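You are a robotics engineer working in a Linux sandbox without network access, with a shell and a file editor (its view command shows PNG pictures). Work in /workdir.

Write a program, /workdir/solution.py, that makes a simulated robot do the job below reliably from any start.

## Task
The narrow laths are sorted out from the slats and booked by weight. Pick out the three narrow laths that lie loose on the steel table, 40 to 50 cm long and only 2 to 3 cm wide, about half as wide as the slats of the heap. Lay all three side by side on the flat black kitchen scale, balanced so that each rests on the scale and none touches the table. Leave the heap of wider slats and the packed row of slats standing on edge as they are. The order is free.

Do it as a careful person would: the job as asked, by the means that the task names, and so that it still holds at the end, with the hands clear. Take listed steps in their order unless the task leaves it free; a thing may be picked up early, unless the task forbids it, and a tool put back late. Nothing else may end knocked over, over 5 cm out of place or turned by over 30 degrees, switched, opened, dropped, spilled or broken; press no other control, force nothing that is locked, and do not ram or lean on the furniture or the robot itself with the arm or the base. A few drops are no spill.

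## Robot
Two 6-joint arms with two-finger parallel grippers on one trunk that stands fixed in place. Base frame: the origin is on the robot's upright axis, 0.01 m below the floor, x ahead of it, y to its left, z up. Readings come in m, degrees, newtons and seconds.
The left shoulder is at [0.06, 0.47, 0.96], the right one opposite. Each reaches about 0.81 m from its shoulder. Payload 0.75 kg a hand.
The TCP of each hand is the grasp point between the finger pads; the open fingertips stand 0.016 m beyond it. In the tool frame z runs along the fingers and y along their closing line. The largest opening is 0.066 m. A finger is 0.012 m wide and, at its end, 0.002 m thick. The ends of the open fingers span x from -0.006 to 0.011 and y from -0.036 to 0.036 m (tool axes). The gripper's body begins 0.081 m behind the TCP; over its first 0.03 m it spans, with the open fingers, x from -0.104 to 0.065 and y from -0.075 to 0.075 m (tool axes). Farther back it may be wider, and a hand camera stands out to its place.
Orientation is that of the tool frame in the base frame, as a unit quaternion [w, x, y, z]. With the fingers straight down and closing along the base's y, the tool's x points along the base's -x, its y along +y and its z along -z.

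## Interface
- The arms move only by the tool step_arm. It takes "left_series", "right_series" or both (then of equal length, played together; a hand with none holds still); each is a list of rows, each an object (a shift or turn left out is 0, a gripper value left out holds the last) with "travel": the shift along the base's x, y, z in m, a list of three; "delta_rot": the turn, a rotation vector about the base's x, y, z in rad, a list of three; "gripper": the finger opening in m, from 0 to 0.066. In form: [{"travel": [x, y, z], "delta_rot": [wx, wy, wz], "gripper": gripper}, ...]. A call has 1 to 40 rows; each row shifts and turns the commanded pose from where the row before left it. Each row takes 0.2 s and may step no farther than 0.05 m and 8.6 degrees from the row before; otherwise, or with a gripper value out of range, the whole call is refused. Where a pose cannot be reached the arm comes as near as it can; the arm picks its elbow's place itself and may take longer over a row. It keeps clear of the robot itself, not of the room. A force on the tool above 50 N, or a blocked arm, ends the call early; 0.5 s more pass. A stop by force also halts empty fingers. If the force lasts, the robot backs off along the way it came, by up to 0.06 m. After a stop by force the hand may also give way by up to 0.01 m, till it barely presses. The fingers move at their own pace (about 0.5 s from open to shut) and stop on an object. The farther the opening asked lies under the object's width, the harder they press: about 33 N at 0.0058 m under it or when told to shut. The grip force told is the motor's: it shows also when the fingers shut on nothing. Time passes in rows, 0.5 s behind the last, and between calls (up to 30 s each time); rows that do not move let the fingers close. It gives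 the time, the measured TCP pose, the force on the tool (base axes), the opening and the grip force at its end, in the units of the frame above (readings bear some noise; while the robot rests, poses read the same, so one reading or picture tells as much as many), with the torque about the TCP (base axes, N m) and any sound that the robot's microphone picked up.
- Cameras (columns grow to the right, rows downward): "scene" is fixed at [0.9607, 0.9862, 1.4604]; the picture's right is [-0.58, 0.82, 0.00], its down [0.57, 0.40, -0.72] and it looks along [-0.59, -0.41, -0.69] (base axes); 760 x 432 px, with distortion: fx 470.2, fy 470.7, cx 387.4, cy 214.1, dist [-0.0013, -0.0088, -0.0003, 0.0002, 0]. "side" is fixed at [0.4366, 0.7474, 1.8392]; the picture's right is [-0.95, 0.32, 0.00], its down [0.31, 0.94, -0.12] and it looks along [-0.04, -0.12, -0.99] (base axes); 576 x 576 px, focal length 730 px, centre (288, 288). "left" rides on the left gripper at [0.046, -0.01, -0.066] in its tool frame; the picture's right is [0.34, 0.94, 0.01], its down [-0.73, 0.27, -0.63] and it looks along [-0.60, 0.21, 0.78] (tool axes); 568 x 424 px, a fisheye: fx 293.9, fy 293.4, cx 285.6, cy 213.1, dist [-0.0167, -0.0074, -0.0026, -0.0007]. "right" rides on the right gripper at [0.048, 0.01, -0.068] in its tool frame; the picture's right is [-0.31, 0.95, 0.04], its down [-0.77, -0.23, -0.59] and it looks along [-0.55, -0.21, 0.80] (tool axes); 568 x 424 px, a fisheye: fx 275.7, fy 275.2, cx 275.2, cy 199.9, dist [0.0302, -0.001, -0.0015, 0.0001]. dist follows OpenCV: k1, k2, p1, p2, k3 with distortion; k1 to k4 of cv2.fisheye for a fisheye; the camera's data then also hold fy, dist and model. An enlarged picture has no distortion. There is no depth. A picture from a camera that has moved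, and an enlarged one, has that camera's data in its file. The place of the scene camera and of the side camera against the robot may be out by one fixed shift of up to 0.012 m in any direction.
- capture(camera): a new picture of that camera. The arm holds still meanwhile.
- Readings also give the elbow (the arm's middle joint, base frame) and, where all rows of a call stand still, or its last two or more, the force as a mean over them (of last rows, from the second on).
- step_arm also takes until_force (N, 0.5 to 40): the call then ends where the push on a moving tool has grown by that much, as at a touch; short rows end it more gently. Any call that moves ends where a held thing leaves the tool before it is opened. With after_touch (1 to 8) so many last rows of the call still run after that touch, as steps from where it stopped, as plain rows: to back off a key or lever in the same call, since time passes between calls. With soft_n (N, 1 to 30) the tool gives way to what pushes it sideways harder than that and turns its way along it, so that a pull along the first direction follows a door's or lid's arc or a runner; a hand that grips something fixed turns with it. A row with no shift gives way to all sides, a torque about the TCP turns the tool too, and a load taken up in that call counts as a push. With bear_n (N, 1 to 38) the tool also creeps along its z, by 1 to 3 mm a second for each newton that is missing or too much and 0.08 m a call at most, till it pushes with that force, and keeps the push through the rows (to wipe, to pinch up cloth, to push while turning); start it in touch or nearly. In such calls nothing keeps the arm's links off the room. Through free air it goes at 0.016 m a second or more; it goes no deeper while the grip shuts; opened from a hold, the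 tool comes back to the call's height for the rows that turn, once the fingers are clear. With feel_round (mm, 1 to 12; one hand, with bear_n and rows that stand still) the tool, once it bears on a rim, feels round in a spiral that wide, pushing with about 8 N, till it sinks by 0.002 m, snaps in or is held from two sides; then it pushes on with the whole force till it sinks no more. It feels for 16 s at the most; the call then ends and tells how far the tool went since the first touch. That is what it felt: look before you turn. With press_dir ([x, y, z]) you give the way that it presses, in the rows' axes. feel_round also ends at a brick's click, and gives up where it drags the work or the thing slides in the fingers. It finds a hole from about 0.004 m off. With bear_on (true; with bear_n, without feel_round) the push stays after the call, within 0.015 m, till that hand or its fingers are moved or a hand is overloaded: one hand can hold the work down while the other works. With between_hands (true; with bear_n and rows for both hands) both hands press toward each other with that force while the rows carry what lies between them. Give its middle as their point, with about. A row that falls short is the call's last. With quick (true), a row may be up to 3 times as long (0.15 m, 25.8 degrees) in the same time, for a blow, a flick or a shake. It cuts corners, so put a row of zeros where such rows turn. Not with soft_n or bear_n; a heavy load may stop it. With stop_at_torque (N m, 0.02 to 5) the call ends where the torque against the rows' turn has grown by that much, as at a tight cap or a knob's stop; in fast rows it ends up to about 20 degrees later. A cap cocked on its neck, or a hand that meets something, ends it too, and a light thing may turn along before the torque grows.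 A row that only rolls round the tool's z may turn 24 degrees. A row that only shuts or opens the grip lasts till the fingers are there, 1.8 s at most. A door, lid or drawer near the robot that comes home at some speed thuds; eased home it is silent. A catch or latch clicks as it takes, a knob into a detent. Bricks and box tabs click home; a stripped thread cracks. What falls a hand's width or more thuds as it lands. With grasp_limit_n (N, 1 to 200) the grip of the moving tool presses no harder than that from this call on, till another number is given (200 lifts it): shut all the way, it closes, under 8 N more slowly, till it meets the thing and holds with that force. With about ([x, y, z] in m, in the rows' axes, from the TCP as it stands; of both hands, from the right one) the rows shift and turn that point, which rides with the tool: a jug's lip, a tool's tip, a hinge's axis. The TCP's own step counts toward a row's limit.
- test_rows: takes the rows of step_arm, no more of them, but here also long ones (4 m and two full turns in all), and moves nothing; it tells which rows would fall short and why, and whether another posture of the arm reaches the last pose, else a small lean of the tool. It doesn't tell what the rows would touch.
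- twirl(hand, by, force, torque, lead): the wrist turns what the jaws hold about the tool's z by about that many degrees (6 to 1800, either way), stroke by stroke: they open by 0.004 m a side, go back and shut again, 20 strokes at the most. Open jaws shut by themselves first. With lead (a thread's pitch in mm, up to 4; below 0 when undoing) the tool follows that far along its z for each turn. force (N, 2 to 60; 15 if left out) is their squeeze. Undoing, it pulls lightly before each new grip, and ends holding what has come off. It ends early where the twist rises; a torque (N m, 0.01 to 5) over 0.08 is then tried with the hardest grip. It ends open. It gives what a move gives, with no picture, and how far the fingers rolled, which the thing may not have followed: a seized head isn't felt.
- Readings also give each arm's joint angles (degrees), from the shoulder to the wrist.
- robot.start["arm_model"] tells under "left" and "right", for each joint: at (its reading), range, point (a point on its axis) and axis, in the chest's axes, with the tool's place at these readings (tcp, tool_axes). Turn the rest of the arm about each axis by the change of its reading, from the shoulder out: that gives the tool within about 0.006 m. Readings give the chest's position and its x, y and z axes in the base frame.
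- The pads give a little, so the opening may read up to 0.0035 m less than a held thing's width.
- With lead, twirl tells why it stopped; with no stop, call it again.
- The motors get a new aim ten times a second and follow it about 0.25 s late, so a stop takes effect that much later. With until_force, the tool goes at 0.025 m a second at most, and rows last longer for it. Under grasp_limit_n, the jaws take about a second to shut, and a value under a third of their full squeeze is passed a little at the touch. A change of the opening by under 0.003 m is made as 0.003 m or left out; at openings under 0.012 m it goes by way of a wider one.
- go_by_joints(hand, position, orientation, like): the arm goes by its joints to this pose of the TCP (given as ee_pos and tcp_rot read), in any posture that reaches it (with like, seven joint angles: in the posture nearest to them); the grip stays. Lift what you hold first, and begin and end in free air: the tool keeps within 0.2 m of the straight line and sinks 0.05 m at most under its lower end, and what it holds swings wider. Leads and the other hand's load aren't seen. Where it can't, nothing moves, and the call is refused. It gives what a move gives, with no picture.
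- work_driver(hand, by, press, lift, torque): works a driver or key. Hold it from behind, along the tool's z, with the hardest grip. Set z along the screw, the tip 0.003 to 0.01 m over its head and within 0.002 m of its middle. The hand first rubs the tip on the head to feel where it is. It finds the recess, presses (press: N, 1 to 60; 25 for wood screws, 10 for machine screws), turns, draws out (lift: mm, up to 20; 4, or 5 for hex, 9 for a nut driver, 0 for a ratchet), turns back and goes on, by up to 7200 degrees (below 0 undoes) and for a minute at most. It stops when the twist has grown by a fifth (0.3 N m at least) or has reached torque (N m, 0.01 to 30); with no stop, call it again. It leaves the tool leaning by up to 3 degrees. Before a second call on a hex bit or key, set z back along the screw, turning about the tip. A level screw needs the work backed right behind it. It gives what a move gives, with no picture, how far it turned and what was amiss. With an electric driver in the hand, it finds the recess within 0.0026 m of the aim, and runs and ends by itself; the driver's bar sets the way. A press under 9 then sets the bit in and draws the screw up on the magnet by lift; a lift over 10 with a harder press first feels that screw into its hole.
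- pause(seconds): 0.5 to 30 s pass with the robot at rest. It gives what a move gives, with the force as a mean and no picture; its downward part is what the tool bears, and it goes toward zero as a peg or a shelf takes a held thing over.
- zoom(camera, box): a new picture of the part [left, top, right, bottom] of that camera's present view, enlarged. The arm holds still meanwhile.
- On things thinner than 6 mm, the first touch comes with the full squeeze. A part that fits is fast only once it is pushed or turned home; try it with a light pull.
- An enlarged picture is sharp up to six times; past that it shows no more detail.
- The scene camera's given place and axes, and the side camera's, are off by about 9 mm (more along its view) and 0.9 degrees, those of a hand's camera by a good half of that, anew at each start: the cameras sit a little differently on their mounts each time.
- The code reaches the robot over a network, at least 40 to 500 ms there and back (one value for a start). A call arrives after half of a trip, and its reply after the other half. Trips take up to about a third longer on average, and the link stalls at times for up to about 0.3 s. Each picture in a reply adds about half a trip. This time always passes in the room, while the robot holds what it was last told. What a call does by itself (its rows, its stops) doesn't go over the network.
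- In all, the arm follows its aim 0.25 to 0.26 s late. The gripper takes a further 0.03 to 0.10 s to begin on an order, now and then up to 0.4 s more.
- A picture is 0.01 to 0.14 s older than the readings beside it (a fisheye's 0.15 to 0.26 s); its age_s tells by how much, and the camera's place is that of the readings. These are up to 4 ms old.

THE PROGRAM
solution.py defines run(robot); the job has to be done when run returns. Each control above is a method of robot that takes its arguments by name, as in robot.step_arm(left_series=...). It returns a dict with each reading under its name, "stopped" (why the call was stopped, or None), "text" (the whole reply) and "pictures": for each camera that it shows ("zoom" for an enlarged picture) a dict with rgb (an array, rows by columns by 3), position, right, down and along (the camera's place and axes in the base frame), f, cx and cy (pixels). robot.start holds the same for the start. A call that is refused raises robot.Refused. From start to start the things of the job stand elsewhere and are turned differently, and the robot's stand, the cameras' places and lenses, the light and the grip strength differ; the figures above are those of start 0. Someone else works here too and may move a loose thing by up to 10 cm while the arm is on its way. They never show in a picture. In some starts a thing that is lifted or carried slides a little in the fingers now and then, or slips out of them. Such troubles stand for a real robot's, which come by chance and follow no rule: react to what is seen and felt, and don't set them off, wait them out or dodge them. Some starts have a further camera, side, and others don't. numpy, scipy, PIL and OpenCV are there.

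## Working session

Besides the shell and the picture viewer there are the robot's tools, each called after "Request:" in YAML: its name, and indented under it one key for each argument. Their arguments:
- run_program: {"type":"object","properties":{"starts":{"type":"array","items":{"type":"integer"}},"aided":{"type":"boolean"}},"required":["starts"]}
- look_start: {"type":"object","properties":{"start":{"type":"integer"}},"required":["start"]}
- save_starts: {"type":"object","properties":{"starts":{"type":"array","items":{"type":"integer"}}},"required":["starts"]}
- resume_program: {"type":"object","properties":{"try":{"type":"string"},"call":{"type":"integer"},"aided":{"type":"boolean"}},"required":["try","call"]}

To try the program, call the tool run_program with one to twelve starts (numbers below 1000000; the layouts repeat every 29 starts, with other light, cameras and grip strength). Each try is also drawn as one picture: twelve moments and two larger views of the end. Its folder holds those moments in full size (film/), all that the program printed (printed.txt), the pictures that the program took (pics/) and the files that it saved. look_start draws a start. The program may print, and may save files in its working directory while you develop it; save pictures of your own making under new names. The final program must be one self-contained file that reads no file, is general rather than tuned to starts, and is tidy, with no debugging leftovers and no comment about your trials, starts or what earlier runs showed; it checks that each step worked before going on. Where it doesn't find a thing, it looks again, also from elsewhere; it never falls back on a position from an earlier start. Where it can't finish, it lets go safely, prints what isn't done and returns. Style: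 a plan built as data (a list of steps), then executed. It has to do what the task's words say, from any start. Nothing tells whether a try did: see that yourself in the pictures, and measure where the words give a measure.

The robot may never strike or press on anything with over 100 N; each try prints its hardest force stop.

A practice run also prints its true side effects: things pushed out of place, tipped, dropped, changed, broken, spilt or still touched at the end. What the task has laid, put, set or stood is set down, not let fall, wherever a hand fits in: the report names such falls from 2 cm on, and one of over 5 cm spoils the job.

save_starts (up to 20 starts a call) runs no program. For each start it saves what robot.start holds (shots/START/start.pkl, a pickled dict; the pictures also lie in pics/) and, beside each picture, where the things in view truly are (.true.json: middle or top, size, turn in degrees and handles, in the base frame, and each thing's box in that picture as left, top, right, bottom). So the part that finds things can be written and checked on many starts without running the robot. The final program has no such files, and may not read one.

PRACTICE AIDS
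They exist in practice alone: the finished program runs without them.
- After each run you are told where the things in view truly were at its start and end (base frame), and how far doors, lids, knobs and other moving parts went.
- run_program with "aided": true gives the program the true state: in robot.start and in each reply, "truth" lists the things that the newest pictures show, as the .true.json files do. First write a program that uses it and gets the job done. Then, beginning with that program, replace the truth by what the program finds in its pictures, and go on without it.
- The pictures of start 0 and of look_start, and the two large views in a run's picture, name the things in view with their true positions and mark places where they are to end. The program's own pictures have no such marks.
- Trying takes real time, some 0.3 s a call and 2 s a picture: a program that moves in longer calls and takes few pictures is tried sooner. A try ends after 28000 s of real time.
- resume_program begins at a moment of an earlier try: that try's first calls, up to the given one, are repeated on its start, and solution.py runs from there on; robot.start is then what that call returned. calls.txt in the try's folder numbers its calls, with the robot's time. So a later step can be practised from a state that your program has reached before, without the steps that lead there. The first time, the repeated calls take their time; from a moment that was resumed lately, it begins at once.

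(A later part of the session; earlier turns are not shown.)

```bash
cd /workdir/dev; cat p4_kin.py p5_plan.py
```

```text
# ---------------------------------------------------------------- the arms

class Setback(Exception):
    """A step did not work out; the job goes on from a fresh look."""


class Link:
    """The robot and its latest readings."""

    def __init__(self, robot):
        self.robot, self.reading = robot, robot.start

    def step(self, hand, rows):
        """Play the rows; gives the reason if they were cut short."""
        for first in range(0, len(rows), 40):
            try:
                self.reading = self.robot.step_arm(**{hand + "_series": rows[first:first + 40]})
            except self.robot.Refused as refusal:
                return str(refusal)
            if self.reading["stopped"]:
                return self.reading["stopped"]
        return None


class Arm:
    """One arm. Its poses are true poses: the readings, corrected by what its camera has shown."""
    FRICTION_LAG = np.array([0.2, 1.15, 0.35, 0, 0, 0]) * DEG

    def __init__(self, link, hand):
        start = link.reading
        model = start["arm_model"][hand]
        self.link, self.hand, self.shoulder = link, hand, SHOULDER[hand]
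        self.joints = [i for i, axis in enumerate(model["axis"]) if np.any(axis)]
        self.home = np.radians(model["at"])[self.joints]
        self.points = np.array(model["point"])[self.joints] + start["chest position"]
        self.hinges = np.array(model["axis"])[self.joints]
        self.home_tcp, self.home_axes = tool_pose(start, hand)
        self.mount, self.lag = Estimate(np.zeros(3), 0.005), np.zeros(6)
        self.forget_errors()

    def forget_errors(self):
        self.offsets = Estimate(np.zeros(6), np.array([1.5, 1.0, 1.2, 3.0, 2.0, 3.0]) * DEG)
        self.seen_error = np.zeros(6)

    @property
    def opening(self):
        return self.link.reading[self.hand + "_width"]

    def angles(self, reading):
        return np.radians(reading[self.hand + "_joint angles"])[self.joints]

    def forward(self, angles):
        """The TCP, the tool's axes and the Jacobian (shift, then turn)."""
        rotation, shift, points, hinges = np.eye(3), np.zeros(3), [], []
        for point, hinge, own in zip(self.points, self.hinges, turn(self.hinges * (angles - self.home)[:, None])):
            points.append(rotation @ point + shift)
            hinges.append(rotation @ hinge)
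            rotation = rotation @ own
            shift = points[-1] - rotation @ point
        tcp = rotation @ self.home_tcp + shift
        return tcp, rotation @ self.home_axes, np.hstack([np.cross(hinges, tcp - points), hinges]).T

    def inverse(self, tcp, axes, angles):
        """The joint readings at which the tool truly has this pose."""
        for _ in range(12):
            here, facing, jacobian = self.forward(angles)
            here, facing = self.corrected(here, facing, jacobian)
            miss = np.concatenate([tcp - here, rotvec_of(axes @ facing.T)])
            if np.abs(miss).max() < 2e-5:
                break
            step = np.linalg.solve(jacobian.T @ jacobian + 1e-4 * np.eye(6), jacobian.T @ miss)
            angles = angles + step * min(1, 0.3 / np.abs(step).max())
        return angles

    def corrected(self, tcp, axes, jacobian):
        error = jacobian @ self.offsets.value + self.seen_error
        return tcp + error[:3], turn(error[3:]) @ axes

    def pose(self):
        reading = self.link.reading
        return self.corrected(*tool_pose(reading, self.hand), self.forward(self.angles(reading))[2])

    def reach(self, tcp, axes):
        return np.linalg.norm(tcp - HAND_LENGTH * axes[..., 2] - self.shoulder, axis=-1)

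    def within_reach(self, tcp, axes, limit):
        """The TCP, drawn level toward the shoulder as far as needed."""
        out = tcp - HAND_LENGTH * axes[:, 2] - self.shoulder
        allowed = np.sqrt(max(limit ** 2 - out[2] ** 2, 0.01)) / np.linalg.norm(out[:2])
        return tcp - max(0, 1 - allowed) * out * (1, 1, 0)

    def rows_to(self, tcp, axes, stride):
        """Rows along a straight line. A joint that turns back is first sent across its friction."""
        start, facing = self.pose()
        twist = rotvec_of(axes @ facing.T)
        count = int(max(np.linalg.norm(tcp - start), 0.35 * np.linalg.norm(twist)) / stride) + 1
        angles, rows = self.inverse(start, facing, self.angles(self.link.reading)), []
        last = self.forward(angles + self.lag)
        for part in np.arange(1, count + 1) / count:
            ahead = self.inverse(start + part * (tcp - start), turn(part * twist) @ facing, angles)
            lag = np.where(np.abs(ahead - angles) > 0.1 * DEG, np.sign(ahead - angles) * self.FRICTION_LAG, self.lag)
            for aim in ([angles] if np.abs(lag - self.lag).max() > DEG else []) + [ahead]:
                now = self.forward(aim + lag)
                travel, delta_rot = now[0] - last[0], rotvec_of(now[1] @ last[1].T)
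                pieces = int(max(np.linalg.norm(travel) / 0.048, np.linalg.norm(delta_rot) / (8 * DEG))) + 1
                rows += [{"travel": (travel / pieces).tolist(), "delta_rot": (delta_rot / pieces).tolist()}] * pieces
                last = now
            angles, self.lag = ahead, lag
        return rows, angles

    def try_move(self, tcp, axes, stride=0.035, opening=None):
        """Move the tool; gives the reason if it was stopped."""
        rows, aim = self.rows_to(self.within_reach(tcp, axes, FULL_REACH + 0.012), axes, stride)
        if opening is not None:
            rows[0] = {**rows[0], "gripper": float(opening)}
        stopped = self.link.step(self.hand, rows + [{}])
        trailing = self.lag + aim - self.inverse(*self.pose(), self.angles(self.link.reading))
        self.lag = np.zeros(6) if stopped else np.clip(trailing, -1.2 * self.FRICTION_LAG, 1.2 * self.FRICTION_LAG)
        return stopped

    def move(self, tcp, axes, stride=0.035, opening=None):
        stopped = self.try_move(tcp, axes, stride, opening)
        if stopped:
            raise Setback(f"the {self.hand} arm was stopped: {stopped}")

    def glide(self, tcp, axes):
        """Move level in short legs, so that the height is put right on the way."""
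        start, facing = self.pose()
        shift, twist = (tcp - start) * (1, 1, 0), rotvec_of(axes @ facing.T)
        legs = int(max(np.linalg.norm(shift), 0.25 * np.linalg.norm(twist)) / 0.04) + 1
        for part in np.arange(1, legs + 1) / legs:
            self.move(tcp - (1 - part) * shift, turn(part * twist) @ facing, 0.018)

    def settle(self, tcp, axes, tolerance, stride=0.015, tries=3):
        """Move till the miss along, across and above the fingers' line is within tolerance; gives that miss."""
        for _ in range(tries):
            self.move(tcp, axes, stride)
            across = axes[:, 1] * (1, 1, 0) / np.linalg.norm(axes[:2, 1])
            miss = np.array([np.cross(across, UP), across, UP]) @ (self.pose()[0] - tcp)
            if np.all(np.abs(miss) < tolerance):
                break
        return miss

    def set_opening(self, opening):
        self.link.step(self.hand, [{"gripper": float(np.clip(opening, 0, WIDE_OPEN))}, {}])


# ---------------------------------------------------------------- planning

Grasp = namedtuple("Grasp", "hand back pitch roll")  # `back` counts from the lath's middle toward the robot.
Move = namedtuple("Move", "lath grasp spot")  # `spot` is in the scale's frame.
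Step = namedtuple("Step", "action move", defaults=[None])
MOVE_ACTIONS = ("hover", "straddle", "grip", "lift", "carry", "lower", "release")


def placed(lath, pose):
    """A copy of a lath, lying level at x, y, height and yaw."""
    return Lath(lath.table, [*pose, 0, 0], lath.size, 1)


def side_room(lath, points, others):
    """The free width beside points of a lath's spine, up to the things that stand higher than its underside."""
    near = [other.distance(points) for other in others if other.value[2] + other.size[2] > lath.value[2] + 0.008]
    return np.min([np.ones(points.shape[:-1]), *near], axis=0) - lath.size[1] / 2


def highest_on_way(lath, goal, others):
    """The greatest height over the table of anything that a lath passes over on its way."""
    spines = np.linspace(lath.spine(21), goal.spine(21), 20)
    tops = [other.value[2] + other.size[2] + abs(np.sin(other.value[4])) * other.size[0] / 2
            for other in others if other.distance(spines).min() < lath.size[1] / 2]
    return max([0.0, *tops])


def way_between(start, goal, ground):
    """The places that a lath passes: it is first drawn back as far as its far end needs to clear the slats."""
    def drawn_back(lath, back):
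        return placed(lath, lath.value[:4] - back * np.append(attitude(lath.yaw)[:, 0], 0))

    def cost(back):
        tips = np.linspace(drawn_back(start, back).spine(2)[1], drawn_back(goal, back).spine(2)[1], 30)
        return max(0.05 - ground.room(tips).min(), 0) + 0.3 * back

    back = min((0, 0.015, 0.03, 0.045, 0.06), key=cost)
    if back == 0 or np.abs(start.spine(2) - goal.spine(2))[:, :2].max() < 0.02:
        return [goal]
    return [drawn_back(start, back), drawn_back(goal, back), goal]


def lies_under(lath, other):
    spine = other.spine()
    over = lath.distance(spine) < 0
    return over.any() and np.mean((spine[over] - lath.foot) @ lath.axes[:, 2]) > lath.size[2] / 2


def well_laid(lath, scale):
    """Level on the scale, along it, balanced with some margin and off its button."""
    along, across, height, yaw = scale.spot_of(lath)
    return (abs(along) < scale.size[0] / 2 - 0.035 and abs(across) < scale.size[1] / 2 - 0.005
            and abs(height - scale.size[2]) < 0.007 and abs(lath.value[4]) < 2 * DEG and abs(yaw) < 6 * DEG
            and lath.distance(scale.at(scale.BUTTON)) > scale.BUTTON_RADIUS - 0.003)


class Planner:
    """Chooses lanes on the scale and, for each lath, the arm and grasp that take it there.
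    Where no single grasp does that well, the lath is first laid down within easier reach."""
    HAND, BACK, PITCH, ROLL = (grid.ravel() for grid in np.meshgrid(
        (0, 1), np.arange(-0.06, 0.231, 0.01), np.arange(0, 36, 5) * DEG, np.arange(-10, 11, 2.5) * DEG))
    AXES = tool_axes(0, PITCH, ROLL)
    EXTRA_MOVE_COST = 3.0

    def __init__(self, bench, ground, hands, failed, safe_lever):
        """`failed` lists grasps that did not work; held farther than `safe_lever` from its middle, a lath may droop."""
        self.scale, self.laths, self.ground = bench.scale, bench.laths, ground
        self.allowed = np.isin(self.HAND, [HANDS.index(hand) for hand in hands])
        self.leverage = (self.BACK / 0.075) ** 2 + (np.maximum(np.abs(self.BACK) - safe_lever, 0) / 0.015) ** 2
        self.dislike = (self.BACK / 0.095) ** 2 + (self.PITCH / (25 * DEG)) ** 2 + (self.ROLL / (6 * DEG)) ** 2
        for grasp in failed:
            self.dislike += 2 * (self.HAND == HANDS.index(grasp.hand)) * (np.abs(self.BACK - grasp.back) < 0.015)

    def strain(self, lath, others):
        """For every grasp, how awkward it is on a lath that lies so; inf where it can't be had."""
        level = attitude(lath.yaw)
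        tips, axes = lath.foot - self.BACK[:, None] * lath.axes[:, 0], level @ self.AXES
        shoulders = np.array([SHOULDER[hand] for hand in HANDS])[self.HAND]
        out = tips + 0.04 * UP - (HAND_LENGTH + TIP_NEAR[2]) * axes[..., 2] - shoulders
        reach = np.linalg.norm(out, axis=1)
        rise = np.arcsin(out[:, 2] / reach) - np.arccos(np.minimum(reach / (UPPER_ARM + FOREARM), 1))
        forearm = np.cos(rise)[:, None] * out * (1, 1, 0) / np.linalg.norm(out[:, :2], axis=1, keepdims=True)
        bend = np.arccos(np.minimum(np.sum((forearm + np.sin(rise)[:, None] * UP) * axes[..., 2], axis=1), 1))
        shortfalls = [(reach - EASY_REACH) / 0.015, (22 * DEG - bend) / (5 * DEG),
                      (0.014 - np.maximum(side_room(lath, tips, others), 0)) / 0.003,
                      (0.045 - np.linalg.norm(tips - self.scale.at(Scale.BUTTON), axis=1)) / 0.006]
        for side in (-1, 1):
            rail_end = tips + axes @ (0, 0.075 * side, -0.097)
            shortfalls.append(np.minimum(0.012 - self.ground.room(rail_end), 0.012) / 0.008)
        possible = self.allowed & (reach < FULL_REACH) & (self.BACK < lath.size[0] / 2 - 0.025)
        return np.where(possible, np.sum(np.maximum(shortfalls, 0) ** 2, axis=0), np.inf)

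    def best_move(self, lath, start, goal):
        """The cost and the move between two stations, each a spot with its strains."""
        (start_spot, start_strain), (spot, strain) = start, goal
        stays_on_table = max(spot[2], start_spot[2]) < 0.005
        cost = start_strain + strain + self.dislike + (0 if stays_on_table else self.leverage)
        best = np.argmin(cost)
        return cost[best], Move(lath, Grasp(HANDS[self.HAND[best]], self.BACK[best], self.PITCH[best], self.ROLL[best]), spot)

    def crowding(self, lath, others):
        """How badly a lath fits where it lies; inf where it would touch something or tip."""
        spine, half = lath.spine(41), lath.size[1] / 2
        beside, slats = side_room(lath, spine, others).min(), self.ground.room(spine).min() - half
        if lath.value[2] > 0.005:
            button = lath.distance(self.scale.at(Scale.BUTTON)) - Scale.BUTTON_RADIUS
            fits = beside > 0.005 and button > 0.009 and self.scale.distance(lath.foot) < -0.011 and slats > -0.005
            shortfalls = [(LATH_GAP - beside) / 0.003, (0.07 - slats) / 0.012]
        else:
            fits = beside > 0.014 and slats > 0.005 and self.ground.inside(lath.foot) > 0.06
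            shortfalls = [(0.03 - beside) / 0.012, (0.025 - slats) / 0.012, (0.09 - self.ground.inside(lath.foot)) / 0.02]
        return np.sum(np.maximum(shortfalls, 0) ** 2) if fits else np.inf

    def stations(self, lath, spots, others):
        """Those of the (cost, spot) pairs where the lath fits, each as the spot with its strains."""
        found = []
        for cost, spot in spots:
            there = placed(lath, self.scale.pose_of(spot))
            cost += self.crowding(there, others)
            if np.isfinite(cost):
                found.append((spot, cost + self.strain(there, others)))
        return found

    def lane_spots(self, lane):
        return [((along / 0.035) ** 2 + (aside / 0.003) ** 2 + (yaw / 1.0) ** 2, np.array([along, lane + aside, self.scale.size[2], yaw * DEG]))
                for along in np.arange(-0.06, 0.001, 0.01) for aside in (-0.004, 0, 0.004) for yaw in (-1.5, 0, 1.5)]

    def table_spots(self, lath):
        along, across, height, yaw = self.scale.spot_of(lath)
        span = 0.06 if height < 0.005 else 0.24
        return [(abs(aside) / 0.1 + abs(twist) / 20, np.array([along - back, across + aside, 0, yaw + twist * DEG]))
                for back in np.arange(0, 0.121, 0.02) for aside in np.arange(-span, span + 0.001, 0.015) for twist in (-14, -7, 0, 7, 14)]

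    def route(self, lath, lane, lanes, others):
        """The cost and the one or two moves that take a lath to its lane."""
        def cheapest(start, goals):
            return min((self.best_move(lath, start, goal) for goal in goals), key=lambda option: option[0], default=(np.inf, None))

        start = self.scale.spot_of(lath), self.strain(lath, others)
        goals = sorted(self.stations(lath, self.lane_spots(lane), others), key=lambda goal: goal[1].min())[:25]
        cost, move = cheapest(start, goals)
        options = [(cost, [move])]
        if cost > 2 * self.EXTRA_MOVE_COST:
            halts = self.table_spots(lath) + [spot for other in lanes for spot in self.lane_spots(other)[4::9]]
            for halt in self.stations(lath, halts, others):
                cost, move = self.best_move(lath, start, halt)
                if cost < min(option[0] for option in options):
                    more, onward = cheapest(halt, goals)
                    options.append((cost + more + self.EXTRA_MOVE_COST, [move, onward]))
                    if halt[0][2] < 0.005 < start[0][2]:
                        options.append((cost + 1000, [move]))
        return min(options, key=lambda option: option[0])

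    def lanes(self):
        """Each lath's place across the scale: in their present order, packed beside the button."""
        button = (self.scale.at(Scale.BUTTON) - self.scale.foot) @ attitude(self.scale.heading)[:, 1]
        way, lanes = -np.sign(button), {}
        edge = button + way * Scale.BUTTON_RADIUS
        for lath in sorted(self.laths, key=lambda lath: way * self.scale.spot_of(lath)[1]):
            lanes[lath] = edge + way * (LATH_GAP + lath.size[1] / 2)
            edge = lanes[lath] + way * lath.size[1] / 2
        return lanes

    def moves(self):
        lanes, moves = self.lanes(), []
        lying = {lath: lath for lath in self.laths}
        waiting = [lath for lath in self.laths if not (
            well_laid(lath, self.scale) and np.all(np.abs(self.scale.spot_of(lath)[[1, 3]] - (lanes[lath], 0)) < (0.008, 2.5 * DEG)))]
        while waiting:
            def others(lath):
                return [self.scale] + [lying[other] for other in lying if other is not lath]

            def hindrance(lath):
                goal = placed(lath, self.scale.pose_of((0, lanes[lath], 0, 0)))
                return any(lies_under(lath, other) for other in others(lath)[1:]), highest_on_way(lath, goal, others(lath)[1:])

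            for lath in sorted(waiting, key=hindrance):
                cost, route = self.route(lath, lanes[lath], lanes.values(), others(lath))
                if np.isfinite(cost):
                    break
            else:
                break
            moves += route
            lying[lath] = placed(lath, self.scale.pose_of(route[-1].spot))
            waiting.remove(lath)
        return moves
```

```bash
cd /workdir/dev; cat p6_job.py
```

```text
# ---------------------------------------------------------------- looking

class Eyes:
    """Takes the pictures and keeps the cameras' calibration."""

    def __init__(self, link, bench):
        self.link, self.bench = link, bench
        self.fixed = {name: View(picture, bench.add(Estimate(np.zeros(6), [0.009] * 3 + [0.7 * DEG] * 3)))
                      for name, picture in link.robot.start["pictures"].items() if name not in HANDS}
        self.finger_views = {hand: [] for hand in HANDS}
        self.registered = set()

    def hand_view(self, arm):
        self.link.reading = self.link.robot.pause(seconds=0.5)
        picture = self.link.robot.capture(camera=arm.hand)["pictures"][arm.hand]
        finger_views = self.finger_views[arm.hand]
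        if len(finger_views) < 4 and arm.opening > WIDE_OPEN - 0.005:
            finger_views.append(HandView(picture, self.link.reading, arm))
            find_mount(finger_views)
        return HandView(picture, self.link.reading, arm)

    def fixed_views(self):
        """The fixed cameras' views, enlarged round the scale once that is known."""
        views, robot = [], self.link.robot
        for name, whole in self.fixed.items():
            if self.bench.scale is None:
                picture = robot.capture(camera=name)["pictures"][name]
            else:
                corners = whole.project(self.bench.scale.foot + BALL[BALL[:, 2] == 0] * 0.4)
                box = np.clip([corners.min(axis=0), corners.max(axis=0)], 0, whole.usable.shape[::-1])
                picture = robot.zoom(camera=name, box=box.astype(int).ravel().tolist())["pictures"]["zoom"]
            views.append(View(picture, whole.error))
            for hand in HANDS:
                views[-1].blank_arm(self.link.reading, hand)
        return views

    def hidden_share(self, centres, radius):
        """How much of the table round the scale balls at these centres would hide, summed over the fixed cameras."""
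        if self.bench.scale is None:
            return 0.0
        targets, share = self.bench.scale.foot + 0.25 * BALL * (1, 1, 0), 0.0
        for view in self.fixed.values():
            rays, offsets = targets - view.given_place, centres - view.given_place
            ahead = np.maximum(rays @ offsets.T / np.linalg.norm(rays, axis=1, keepdims=True), 0)
            share += np.mean(np.any(np.sum(offsets ** 2, axis=1) - ahead ** 2 < radius ** 2, axis=1))
        return share

    def register(self, views):
        """Place the cameras that are new to the bench: first by the scale, then by the laths too."""
        bench = self.bench
        cameras = [view.arm.hand if isinstance(view, HandView) else view.error for view in views]
        fresh = [(view, [0.02, 0.02, 0.01] + [3 * DEG] * 3 if camera in HANDS else 1.3 * view.error.sigma)
                 for camera, view in zip(cameras, views) if camera not in self.registered]
        if not self.registered:
            seen = bench.sight_scale(views)
            bench.scale.set_pose(seen.foot, seen.axes)
        for _ in range(2 if fresh else 0):
            for view, sigma in fresh:
                register(view, bench.things, sigma)
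            bench.adjust(views)
            bench.find_display(views)
            bench.locate_laths(views)
        self.registered.update(cameras)

    def look(self, arm, nudged):
        """Bring the bench and the arm's true pose up to date; the `nudged` things may have shifted a little."""
        view = self.hand_view(arm)
        view.blank_robot()
        for thing in nudged:
            self.bench.loosen(thing, Bench.NUDGED)
        self.bench.adjust([view])
        register(view, self.bench.things, [0.005] * 3 + [1.5 * DEG] * 3)
        self.take_in(view)

    def take_in(self, view):
        self.bench.loosen(view.arm.offsets, 0.1 * DEG)
        self.bench.update([view] + self.fixed_views())
        view.arm.seen_error = view.error.value

    def look_at_held(self, arm, lath):
        """The same with a lath in the hand, which may have tipped or slid between the fingers."""
        view = self.hand_view(arm)
        view.blank_robot()
        view.error.value = arm.seen_error.copy()
        outlines = outlines_of([view], [lath])
        if outlines:
            tcp, axes = view.tool()
            pivot, level = tcp + 0.008 * axes[:, 2], lath.axes
            points, steps, kinds = contrast_probe(outlines, 80)

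            def score(slips, coarseness):
                moved = pivot + (slips[:, None, :3] + (points - pivot) @ level @ turn(-slips[:, 3:])) @ level.T
                step = 0.5 * coarseness * steps
                return contrast(view, kinds, view.project(moved - step), view.project(moved + step))

            slip = best_trial(score, np.zeros(6), np.array([1e-4, 0.001, 0.003, 1 * DEG, 4 * DEG, 0.7 * DEG]), 1500)
            lath.set_pose(pivot + level @ (slip[:3] + turn(slip[3:]) @ level.T @ (lath.foot - pivot)), level @ turn(slip[3:]))
        self.bench.loosen(lath, Bench.CARRIED)
        self.take_in(view)


# ---------------------------------------------------------------- the job

class Job:
    """Each action of the plan is a method that checks its own result and raises Setback if it failed."""
    ROUNDS = 14
    TRAVEL_HEIGHT = 0.24
    CARRY_CLEARANCE = 0.02

    def __init__(self, robot):
        self.link = Link(robot)
        self.arms = {hand: Arm(self.link, hand) for hand in HANDS}
        self.failed, self.safe_lever = [], 0.08
        self.idle_rounds = 0  # Rounds since a lath was last laid down as planned.
        self.hold = None  # The held lath's foot and axes, in tool axes.
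        self.origin = None  # Where the held lath lay.
        self.begin_afresh(None)

    def begin_afresh(self, scale):
        """Drop all that was measured, but for roughly where the scale stands."""
        self.bench, self.ground = Bench(scale), None
        self.eyes = Eyes(self.link, self.bench)
        for arm in self.arms.values():
            arm.forget_errors()
            self.bench.add(arm.offsets)

    def run(self):
        self.execute([Step("survey")])
        for _ in range(self.ROUNDS):
            if not self.undone():
                break
            self.idle_rounds += 1
            self.execute(self.plan())
            if self.idle_rounds and self.idle_rounds % 2 == 0:
                self.begin_afresh(self.bench.scale)
            self.execute([Step("survey")])
        self.execute([Step("rest")])
        print("Not done: " + "; ".join(self.undone()) if self.undone() else "The three laths lie side by side on the scale.")

    def plan(self):
        if self.ground is None:
            return []
        hands = [hand for hand in HANDS if hand in self.eyes.registered]
        planner = Planner(self.bench, self.ground, hands, self.failed, self.safe_lever)
        return [Step(action, move) for move in planner.moves() for action in MOVE_ACTIONS]

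    def execute(self, steps):
        for step in steps:
            try:
                getattr(self, step.action)(*([] if step.move is None else [self.arms[step.move.grasp.hand], step.move]))
            except Setback as setback:
                print(f"Setback at {step.action}: {setback}")
                if step.move is not None:
                    self.recover(self.arms[step.move.grasp.hand], step.move)
                return

    def undone(self):
        scale, laths = self.bench.scale, self.bench.laths
        if scale is None:
            return ["the scale was not found"]
        counts = {"not found": LATH_COUNT - len(laths), "not laid on the scale": sum(not well_laid(lath, scale) for lath in laths)}
        return [f"{count} of the laths {what}" for what, count in counts.items() if count]

    # Moving about

    def travel(self, arm, tcp, axes):
        """Take the open hand to a pose; a long way leads over everything on the table."""
        start, facing = arm.pose()
        height = self.bench.table.value[0] + self.TRAVEL_HEIGHT
        if np.linalg.norm(tcp - start) > 0.06:
            for point, turned in ((start, facing), (tcp, axes)):
                if point[2] < height - 0.02:
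                    arm.move(arm.within_reach(np.array([*point[:2], height]), turned, EASY_REACH), turned, opening=WIDE_OPEN)
        arm.move(arm.within_reach(tcp, axes, FULL_REACH), axes, opening=WIDE_OPEN)

    def park(self, arm):
        """Draw the hand back to its shoulder, on the side where it hides least from the fixed cameras."""
        def home(yaw):
            return arm.shoulder + attitude(yaw) @ (0.24, 0, 0.18)

        def hindrance(yaw):
            wrist = home(yaw) + HAND_LENGTH * UP
            limbs = np.vstack([np.linspace(wrist, end, 6) for end in (home(yaw) + 0.05 * UP, arm.shoulder + UPPER_ARM * UP)])
            return self.eyes.hidden_share(limbs, 0.1) + 0.2 * abs(yaw)

        yaw = min(np.sign(arm.shoulder[1]) * np.array([0, -30, -60, 30]) * DEG, key=hindrance)
        if np.linalg.norm(arm.pose()[0] - home(yaw)) > 0.05:
            self.travel(arm, home(yaw), tool_axes(yaw))

    def make_way_for(self, arm):
        for other in self.arms.values():
            if other is not arm:
                self.park(other)

    def rest(self):
        self.make_way_for(None)

    def lookout(self, arm, target):
        """The steepest pose within reach from which the target shows between the fingers, or None."""
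        side = np.sign(arm.shoulder[1])
        inward = -np.sign((arm.shoulder - target) @ attitude(self.bench.scale.heading)[:, 1])
        for lean, swing in sorted(itertools.product(range(0, 31, 5), range(0, 31, 10)), key=lambda pair: 2 * pair[0] ** 2 + pair[1] ** 2):
            frame = attitude(self.bench.scale.heading + inward * swing * DEG, 0, inward * lean * DEG)
            tcp, axes = target + frame @ (-0.28, -0.05 * side, 0.29), frame @ tool_axes(0, -5 * DEG)
            if arm.reach(tcp, axes) < EASY_REACH:
                return tcp, axes
        return None

    # Finding things

    def look_round(self, poses):
        """The hand cameras' views from these (arm, pose) pairs; the arms are drawn back afterwards."""
        views = []
        for arm, pose in poses:
            if pose is not None:
                self.make_way_for(arm)
                self.travel(arm, *pose)
                views.append(self.eyes.hand_view(arm))
        for view in views:
            view.blank_robot()
        self.rest()
        return views

    def search_scale(self):
        """Find the scale in the fixed cameras' pictures, or else by looking round with the hands."""
        if not self.idle_rounds:
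            self.bench.locate_scale(self.eyes.fixed_views())
        if self.bench.scale is None:
            views = self.look_round((arm, (arm.shoulder + attitude(yaw) @ (0.38, 0, 0.16), tool_axes(yaw / 2)))
                                    for arm in self.arms.values() for yaw in np.sign(arm.shoulder[1]) * np.radians([20, -25, -60]))
            self.bench.locate_scale(views + self.eyes.fixed_views())
        if self.bench.scale is None:
            raise Setback("no camera shows the scale")

    def survey(self):
        """Look over both sides of the scale, and farther round it while laths are missing."""
        bench, hand_views = self.bench, []
        variation = attitude(2.4 * self.idle_rounds) @ (min(0.015 * self.idle_rounds, 0.045), 0, 0)
        if bench.scale is None:
            self.search_scale()
        for spots in ([(0, 0.075), (0, -0.08)], [(0, 0), (-0.08, 0.2), (-0.08, -0.2)]):
            targets = [bench.scale.foot + attitude(bench.scale.heading) @ (*spot, 0) + variation for spot in spots]
            hand_views += self.look_round((arm, self.lookout(arm, target)) for arm in self.arms.values() for target in targets)
            views = hand_views + self.eyes.fixed_views()
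            self.eyes.register(views)
            for thing in bench.things:
                bench.loosen(thing, Bench.NUDGED)
            bench.update(views, search=True)
            if len(bench.laths) == LATH_COUNT:
                break
        if not bench.laths and support(views, bench.things)[0] < 0.6:
            self.begin_afresh(None)
            raise Setback("what was taken for the scale is something else")
        self.ground = Ground(views, bench.things)

    def require(self, lath):
        if lath not in self.bench.laths:
            raise Setback("the lath is not where it was expected")

    # Picking up

    def others(self, lath):
        return [thing for thing in self.bench.things if thing is not lath]

    def grasp_pose(self, move):
        """The TCP, axes and opening with which the fingers stand on either side of the lath."""
        lath, grasp = move.lath, move.grasp
        point = lath.foot - grasp.back * lath.axes[:, 0]
        opening = lath.size[1] + np.clip(side_room(lath, point, self.others(lath)) - 0.008, 0.009, 0.024)
        axes = tool_axes(lath.yaw, grasp.pitch - lath.value[4], grasp.roll)
        corners = np.array([(np.add(tip, (0, opening / 2, 0))) * (1, side, 1) for tip in (TIP_NEAR, TIP_FAR) for side in (-1, 1)])
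        return point + (0.003 - (corners @ axes[2]).min()) * UP, axes, opening

    def hover(self, arm, move):
        self.require(move.lath)
        self.make_way_for(arm)
        tcp, axes, _ = self.grasp_pose(move)
        self.travel(arm, tcp + 0.08 * UP, axes)
        self.eyes.look(arm, [move.lath])
        self.require(move.lath)
        tcp, axes, _ = self.grasp_pose(move)
        if arm.reach(tcp, axes) > FULL_REACH + 0.012:
            raise Setback("the lath is out of reach for this grasp")
        self.check_goal(move)

    def straddle(self, arm, move):
        tcp, axes, opening = self.grasp_pose(move)
        above = (move.lath.size[2] + 0.008) * UP
        arm.move(tcp + above + 0.012 * UP, axes, 0.02, opening)
        self.eyes.look(arm, [move.lath])
        self.require(move.lath)
        tcp, axes, opening = self.grasp_pose(move)
        arm.settle(tcp + above, axes, (0.015, max(0.0015, (opening - move.lath.size[1]) / 7), 0.01))
        miss = arm.settle(tcp, axes, (0.02, 0.008, 0.003), 0.01, tries=2)
        if miss[2] > 0.007:
            self.failed.append(move.grasp)
            raise Setback("the fingers did not get down beside the lath")

    def grip(self, arm, move):
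        lath = move.lath
        arm.set_opening(0)
        if abs(arm.opening - lath.size[1]) > 0.006:
            self.failed.append(move.grasp)
            raise Setback(f"the fingers closed to {arm.opening:.3f} m, which is not the lath's width")
        tcp, axes = arm.pose()
        along, foot = lath.axes[:, 0] @ axes * (1, 0, 1), (lath.foot - tcp) @ axes * (1, 0, 1)
        along /= np.linalg.norm(along)
        self.hold = foot, np.array([along, (0, 1, 0), np.cross(along, (0, 1, 0))]).T
        self.origin = placed(lath, lath.value[:4])

    # Carrying and laying down

    def check_held(self, arm, lath):
        if arm.opening < lath.size[1] - 0.008:
            raise Setback("the lath slipped out of the fingers")

    def follow_held(self, arm, lath):
        tcp, axes = arm.pose()
        lath.set_pose(tcp + axes @ self.hold[0], axes @ self.hold[1])

    def measure_held(self, arm, lath):
        self.follow_held(arm, lath)
        self.eyes.look_at_held(arm, lath)
        self.check_held(arm, lath)
        self.require(lath)
        tcp, axes = arm.pose()
        self.hold = (lath.foot - tcp) @ axes, axes.T @ lath.axes

    def holding_pose(self, move, there, height):
        """The tool's pose that holds the lath level over a place, its lowest edge so high over the table."""
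        roll = move.grasp.roll
        axes = attitude(there.yaw, 0, roll) @ self.hold[1].T
        edge_up = abs(np.sin(roll)) * there.size[1] / 2
        return np.array([*there.value[:2], self.bench.table.value[0] + height + edge_up]) - axes @ self.hold[0], axes

    def goal(self, move):
        return placed(move.lath, self.bench.scale.pose_of(move.spot))

    def check_goal(self, move):
        goal = self.goal(move)
        if side_room(goal, goal.spine(), self.others(move.lath)).min() < 0.003:
            raise Setback("the place is no longer free")

    def lift(self, arm, move):
        lath = move.lath
        for _ in range(3):
            highest = highest_on_way(self.origin, self.goal(move), self.others(lath))
            arm.settle(*self.holding_pose(move, self.origin, highest + self.CARRY_CLEARANCE), (0.02, 0.01, 0.006), 0.012, tries=2)
            self.measure_held(arm, lath)
            if not highest or lath.spine()[:, 2].min() - self.bench.table.value[0] > highest + 0.006:
                return
        self.safe_lever = min(self.safe_lever, abs(move.grasp.back) - 0.02) - 0.02
        raise Setback("the lath hangs too low in this grasp")

    def carry(self, arm, move):
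        lath = move.lath
        height = highest_on_way(self.origin, self.goal(move), self.others(lath)) + self.CARRY_CLEARANCE
        for _ in range(4):
            for there in way_between(lath, self.goal(move), self.ground):
                arm.glide(*self.holding_pose(move, there, height))
            self.measure_held(arm, lath)
            self.check_goal(move)
            goal = self.goal(move)
            if np.all(np.abs((lath.spine() - goal.spine()) @ goal.axes)[:, :2] < (0.02, 0.012)):
                return
        self.failed.append(move.grasp)
        raise Setback("the lath could not be brought over its place")

    def lower(self, arm, move):
        self.set_down(arm, move, self.goal(move))

    def set_down(self, arm, move, there):
        arm.settle(*self.holding_pose(move, there, there.value[2] + 0.008), (0.012, 0.0015, 0.008), 0.008)
        miss = arm.settle(*self.holding_pose(move, there, there.value[2] - 0.002), (0.015, 0.004, 0.004), 0.006, tries=2)
        self.check_held(arm, move.lath)
        if miss[2] > 0.012:
            raise Setback("the lath met something above its place")

    def release(self, arm, move):
        lath = move.lath
        self.let_go(arm, lath)
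        self.eyes.look(arm, [other for other in self.bench.laths if other.distance(lath.spine()).min() < 0.045])
        self.require(lath)
        if np.any(np.abs(self.bench.scale.spot_of(lath) - move.spot) > (0.03, 0.012, 0.008, 5 * DEG)):
            raise Setback("the lath did not come to lie in its place")
        self.idle_rounds = 0

    def let_go(self, arm, lath):
        """Open just enough, and draw the fingers up."""
        if self.hold is not None and lath in self.bench.laths:
            self.follow_held(arm, lath)
            height, pitch = resting_pose(lath, self.bench.things)
            lath.set_pose(np.array([*lath.value[:2], self.bench.table.value[0] + height]), attitude(lath.yaw, pitch))
            self.bench.reset(lath, Bench.LAID)
        self.hold = None
        if arm.opening < lath.size[1] + 0.006 or self.link.reading[arm.hand + "_grasp_force"] > 5:
            arm.set_opening(arm.opening + 0.008)
        tcp, axes = arm.pose()
        arm.try_move(tcp + 0.03 * UP, axes, 0.008)
        arm.try_move(tcp + 0.08 * UP, axes, 0.02)
        arm.set_opening(WIDE_OPEN)

    def recover(self, arm, move):
        """Put back a lath that is still in the hand, and take the hand up."""
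        if self.hold is not None:
            try:
                self.check_held(arm, move.lath)
                self.follow_held(arm, move.lath)
                height = highest_on_way(move.lath, self.origin, self.others(move.lath)) + self.CARRY_CLEARANCE
                for there in [move.lath] + way_between(move.lath, self.origin, self.ground):
                    arm.glide(*self.holding_pose(move, there, height))
                self.set_down(arm, move, self.origin)
            except Setback as setback:
                print(f"Not put back: {setback}")
        if self.hold is not None or arm.pose()[0][2] < self.bench.table.value[0] + 0.08:
            self.let_go(arm, move.lath)


def run(robot):
    Job(robot).run()
```

```bash
cd /workdir/dev; cat debug.py build.py tr.sh ed.py; cat tplan.py
```

```text
# ---- development wrapper
import pickle, time, traceback
np.set_printoptions(precision=4, suppress=True, linewidth=250)
REPLAY = False
PLANS = []
class Recorder:
    def __init__(s, robot):
        s.robot, s.Refused, s.log = robot, robot.Refused, []
        s.start = dict(robot.start); s.truth = {}
        if NO_SIDE(robot.start): s.start['pictures'] = {k: v for k, v in s.start['pictures'].items() if k != 'side'}; print('NO SIDE')
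        s.note('start', {}, s.start)
    def note(s, name, kw, r):
        r2 = dict(r)
        if r.get('truth'):
            r2['truth'] = [t for t in r['truth'] if t['name'] in ('narrow lath', 'kitchen scale')]
            for t in r2['truth']: s.truth[tuple(t['size'])] = t
        r2['pictures'] = {k: {**v, 'rgb': cv2.imencode('.png', np.asarray(v['rgb']))[1]} for k, v in r.get('pictures', {}).items()} if not REPLAY else {}
        s.log.append((name, kw, r2))
    def __getattr__(s, name):
        def call(**kw):
            r = getattr(s.robot, name)(**kw); s.note(name, kw, r)
            if r.get('stopped'): print('   STOPPED', r['stopped'], '|', r['text'][-300:].replace('\n', ' '))
            if name == 'step_arm':
                h = list(kw)[0].split('_')[0]; s.fmax = max(getattr(s.__dict__, 'get')('fmax', 0), np.linalg.norm(r[h + '_force']))
                if 'sound' in r and r['sound']: print('   SOUND', r['sound'])
            return r
        return call
def true_spots(rec):
    T = list(rec.truth.values()); sc = [t for t in T if t['name'] == 'kitchen scale']
    if not sc: return None, []
    sc = sc[0]; yaw = half_turn((sc['yaw'] + 90) * DEG); o = np.array([*sc['centre'][:2], sc['foot_top_z'][0]])
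    return sc, [(t, np.array([*((np.array(t['centre']) - o - t['size'][2] / 2 * UP) @ attitude(yaw)), half_turn(t['yaw'] * DEG - yaw)])) for t in T if t['name'] == 'narrow lath']
def fmt(sp): return '(%4.0f %4.0f %3.0f %5.1f)' % (*(np.array(sp[:3]) * 1000), sp[3] / DEG)
def lname(size): return 'C' if size[0] > 0.46 else 'A' if size[1] < 0.025 else 'B'
def wrap(name):
    f = getattr(Job, name)
    def g(self, *a):
        rec = self.link.robot; rec.fmax = 0; t0 = time.process_time()
        try: f(self, *a)
        finally:
            b = self.bench; sc, T = true_spots(rec)
            line = '%-8s #%3d t%5.0f cpu%.1f F%2.0f' % (name, len(rec.log) - 1, self.link.reading['time_s'], time.process_time() - t0, rec.fmax)
            if a:
                tcp, ax = a[0].pose(); line += ' %s r%.3f z%3.0f w%4.1f' % (a[0].hand[0], a[0].reach(tcp, ax), (tcp[2] - b.table.value[0]) * 1000, a[0].opening * 1000)
            if sc: line += ' tab%+.0f' % ((b.table.value[0] - sc['foot_top_z'][0]) * 1000)
            for l in ([a[1].lath] if a else b.laths):
                line += ('' if a else '\n    ') + ' %s %s p%4.1f r%4.1f %s' % (lname(l.size), fmt(b.scale.spot_of(l)), l.value[4] / DEG, l.value[5] / DEG, (l.size * 1000).round(1))
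                for t, sp in T:
                    if lname(t['size']) == lname(l.size): line += ' TRUE %s tilt %s' % (fmt(sp), t['tilt'])
            print(line)
    setattr(Job, name, g)
for n in MOVE_ACTIONS + ('survey', 'recover'): wrap(n)
_moves = Planner.moves
def moves(self):
    M = _moves(self)
    if REPLAY and PLANS:
        for m in M: print('  NOW  %s %s d%.2f p%2d r%3d %s' % (lname(m.lath.size), m.grasp.hand, m.grasp.back, round(m.grasp.pitch / DEG), round(m.grasp.roll / DEG), fmt(m.spot)))
        M = [Move(min(self.laths, key=lambda l: np.linalg.norm(l.foot - f)), Grasp(*g), sp) for f, g, sp in PLANS.pop(0)]
    else: PLANS.append([(m.lath.foot, tuple(m.grasp), m.spot) for m in M])
    for m in M: print('  PLAN %s %s d%.2f p%2d r%3d %s' % (lname(m.lath.size), m.grasp.hand, m.grasp.back, round(m.grasp.pitch / DEG), round(m.grasp.roll / DEG), fmt(m.spot)))
    return M
Planner.moves = moves
_conf = Bench.confirmed
def confirmed(self, views, thing):
    ok = _conf(self, views, thing)
    if not ok: print('   GONE', lname(thing.size), [(round(float(a), 2), n) for a, n in (support([v], self.things, [thing]) for v in views)])
    return ok
Bench.confirmed = confirmed
_follow = Bench.follow_scale
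def follow(self, views):
    old = self.scale.value.copy(); _follow(self, views)
    if np.any(old != self.scale.value): print('   SCALE MOVED', fmt(self.scale.value - old))
Bench.follow_scale = follow
_run = run
def run(robot):
    import io, contextlib
    rec = None; out = io.StringIO()
    try:
        with contextlib.redirect_stdout(out):
            rec = Recorder(robot)
            _run(rec)
    except Exception: out.write(traceback.format_exc())
    finally:
        txt = out.getvalue()
        if REPLAY: print(txt)
        else:
            open('trace.txt', 'w').write(txt); pickle.dump((rec.log, PLANS), open('rec.pkl', 'wb'))
            print('\n'.join(l[:150] for l in txt.split('\n') if l.startswith(('Setback', 'Not ', 'The ', 'NO SIDE')) or 'Error' in l))
import glob,sys
src=''.join(open(f).read() for f in sorted(glob.glob('/workdir/dev/p[0-9]_*.py')))
mode=sys.argv[1] if len(sys.argv)>1 else 'debug'
if mode!='final':
    src+='\nNO_SIDE = '+{'debug':'lambda st: False','noside':'lambda st: True','mix':"lambda st: int(st['pictures']['scene']['f']*10)%2==0"}[mode]+'\n'+open('/workdir/dev/debug.py').read()
    for f in sys.argv[2:]: src+=open(f).read()
open('/workdir/solution.py','w').write(src); compile(src,'s','exec'); print(len(src.split('\n')),'lines')
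#!/bin/bash
sed -E 's/\[ *[0-9]{3}\.[^]]*\]//; s/ cpu[0-9.]+//; s/ t +[0-9]+ / /; s/  +/ /g' /workdir/runs/$1/trace.txt
def sub(f,a,b,n=1):
    f='/workdir/dev/'+f; s=open(f).read()
    assert s.count(a)==n,(f,a,s.count(a)); open(f,'w').write(s.replace(a,b))
from replay import *
import io,contextlib
from multiprocessing import Pool
os.makedirs('/workdir/dev/cache',exist_ok=True)
def state(run):
    f=f'/workdir/dev/cache/{run}.pkl'
    if not os.path.exists(f):
        def stop(self): pickle.dump((self.bench,self.ground,[h for h in HANDS if h in self.eyes.registered]),open(f,'wb')); raise End()
        Job.plan=stop
        with contextlib.redirect_stdout(io.StringIO()): play(run)
    return pickle.load(open(f,'rb'))
def show(M): return '|'.join('%s%s d%d p%d r%d %s'%(G['lname'](m.lath.size),m.grasp.hand[0],round(m.grasp.back*100),round(m.grasp.pitch/DEG),round(m.grasp.roll/DEG),','.join('%d'%x for x in (m.spot*(100,100,100,1/DEG)).round()[[0,1]])) for m in M)
def one(run):
    b,g,h=state(run)
    return run[9:]+' '+show(Planner(b,g,h,[],float(os.environ.get('LEV',.08))).moves())
if __name__=='__main__':
    runs=sorted(os.path.basename(r) for g in sys.argv[1:] for r in glob.glob('/workdir/runs/'+g) if '008_start45' not in r)
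    with Pool(2,maxtasksperchild=1) as p: print('\n'.join(p.map(one,runs,1)))
```

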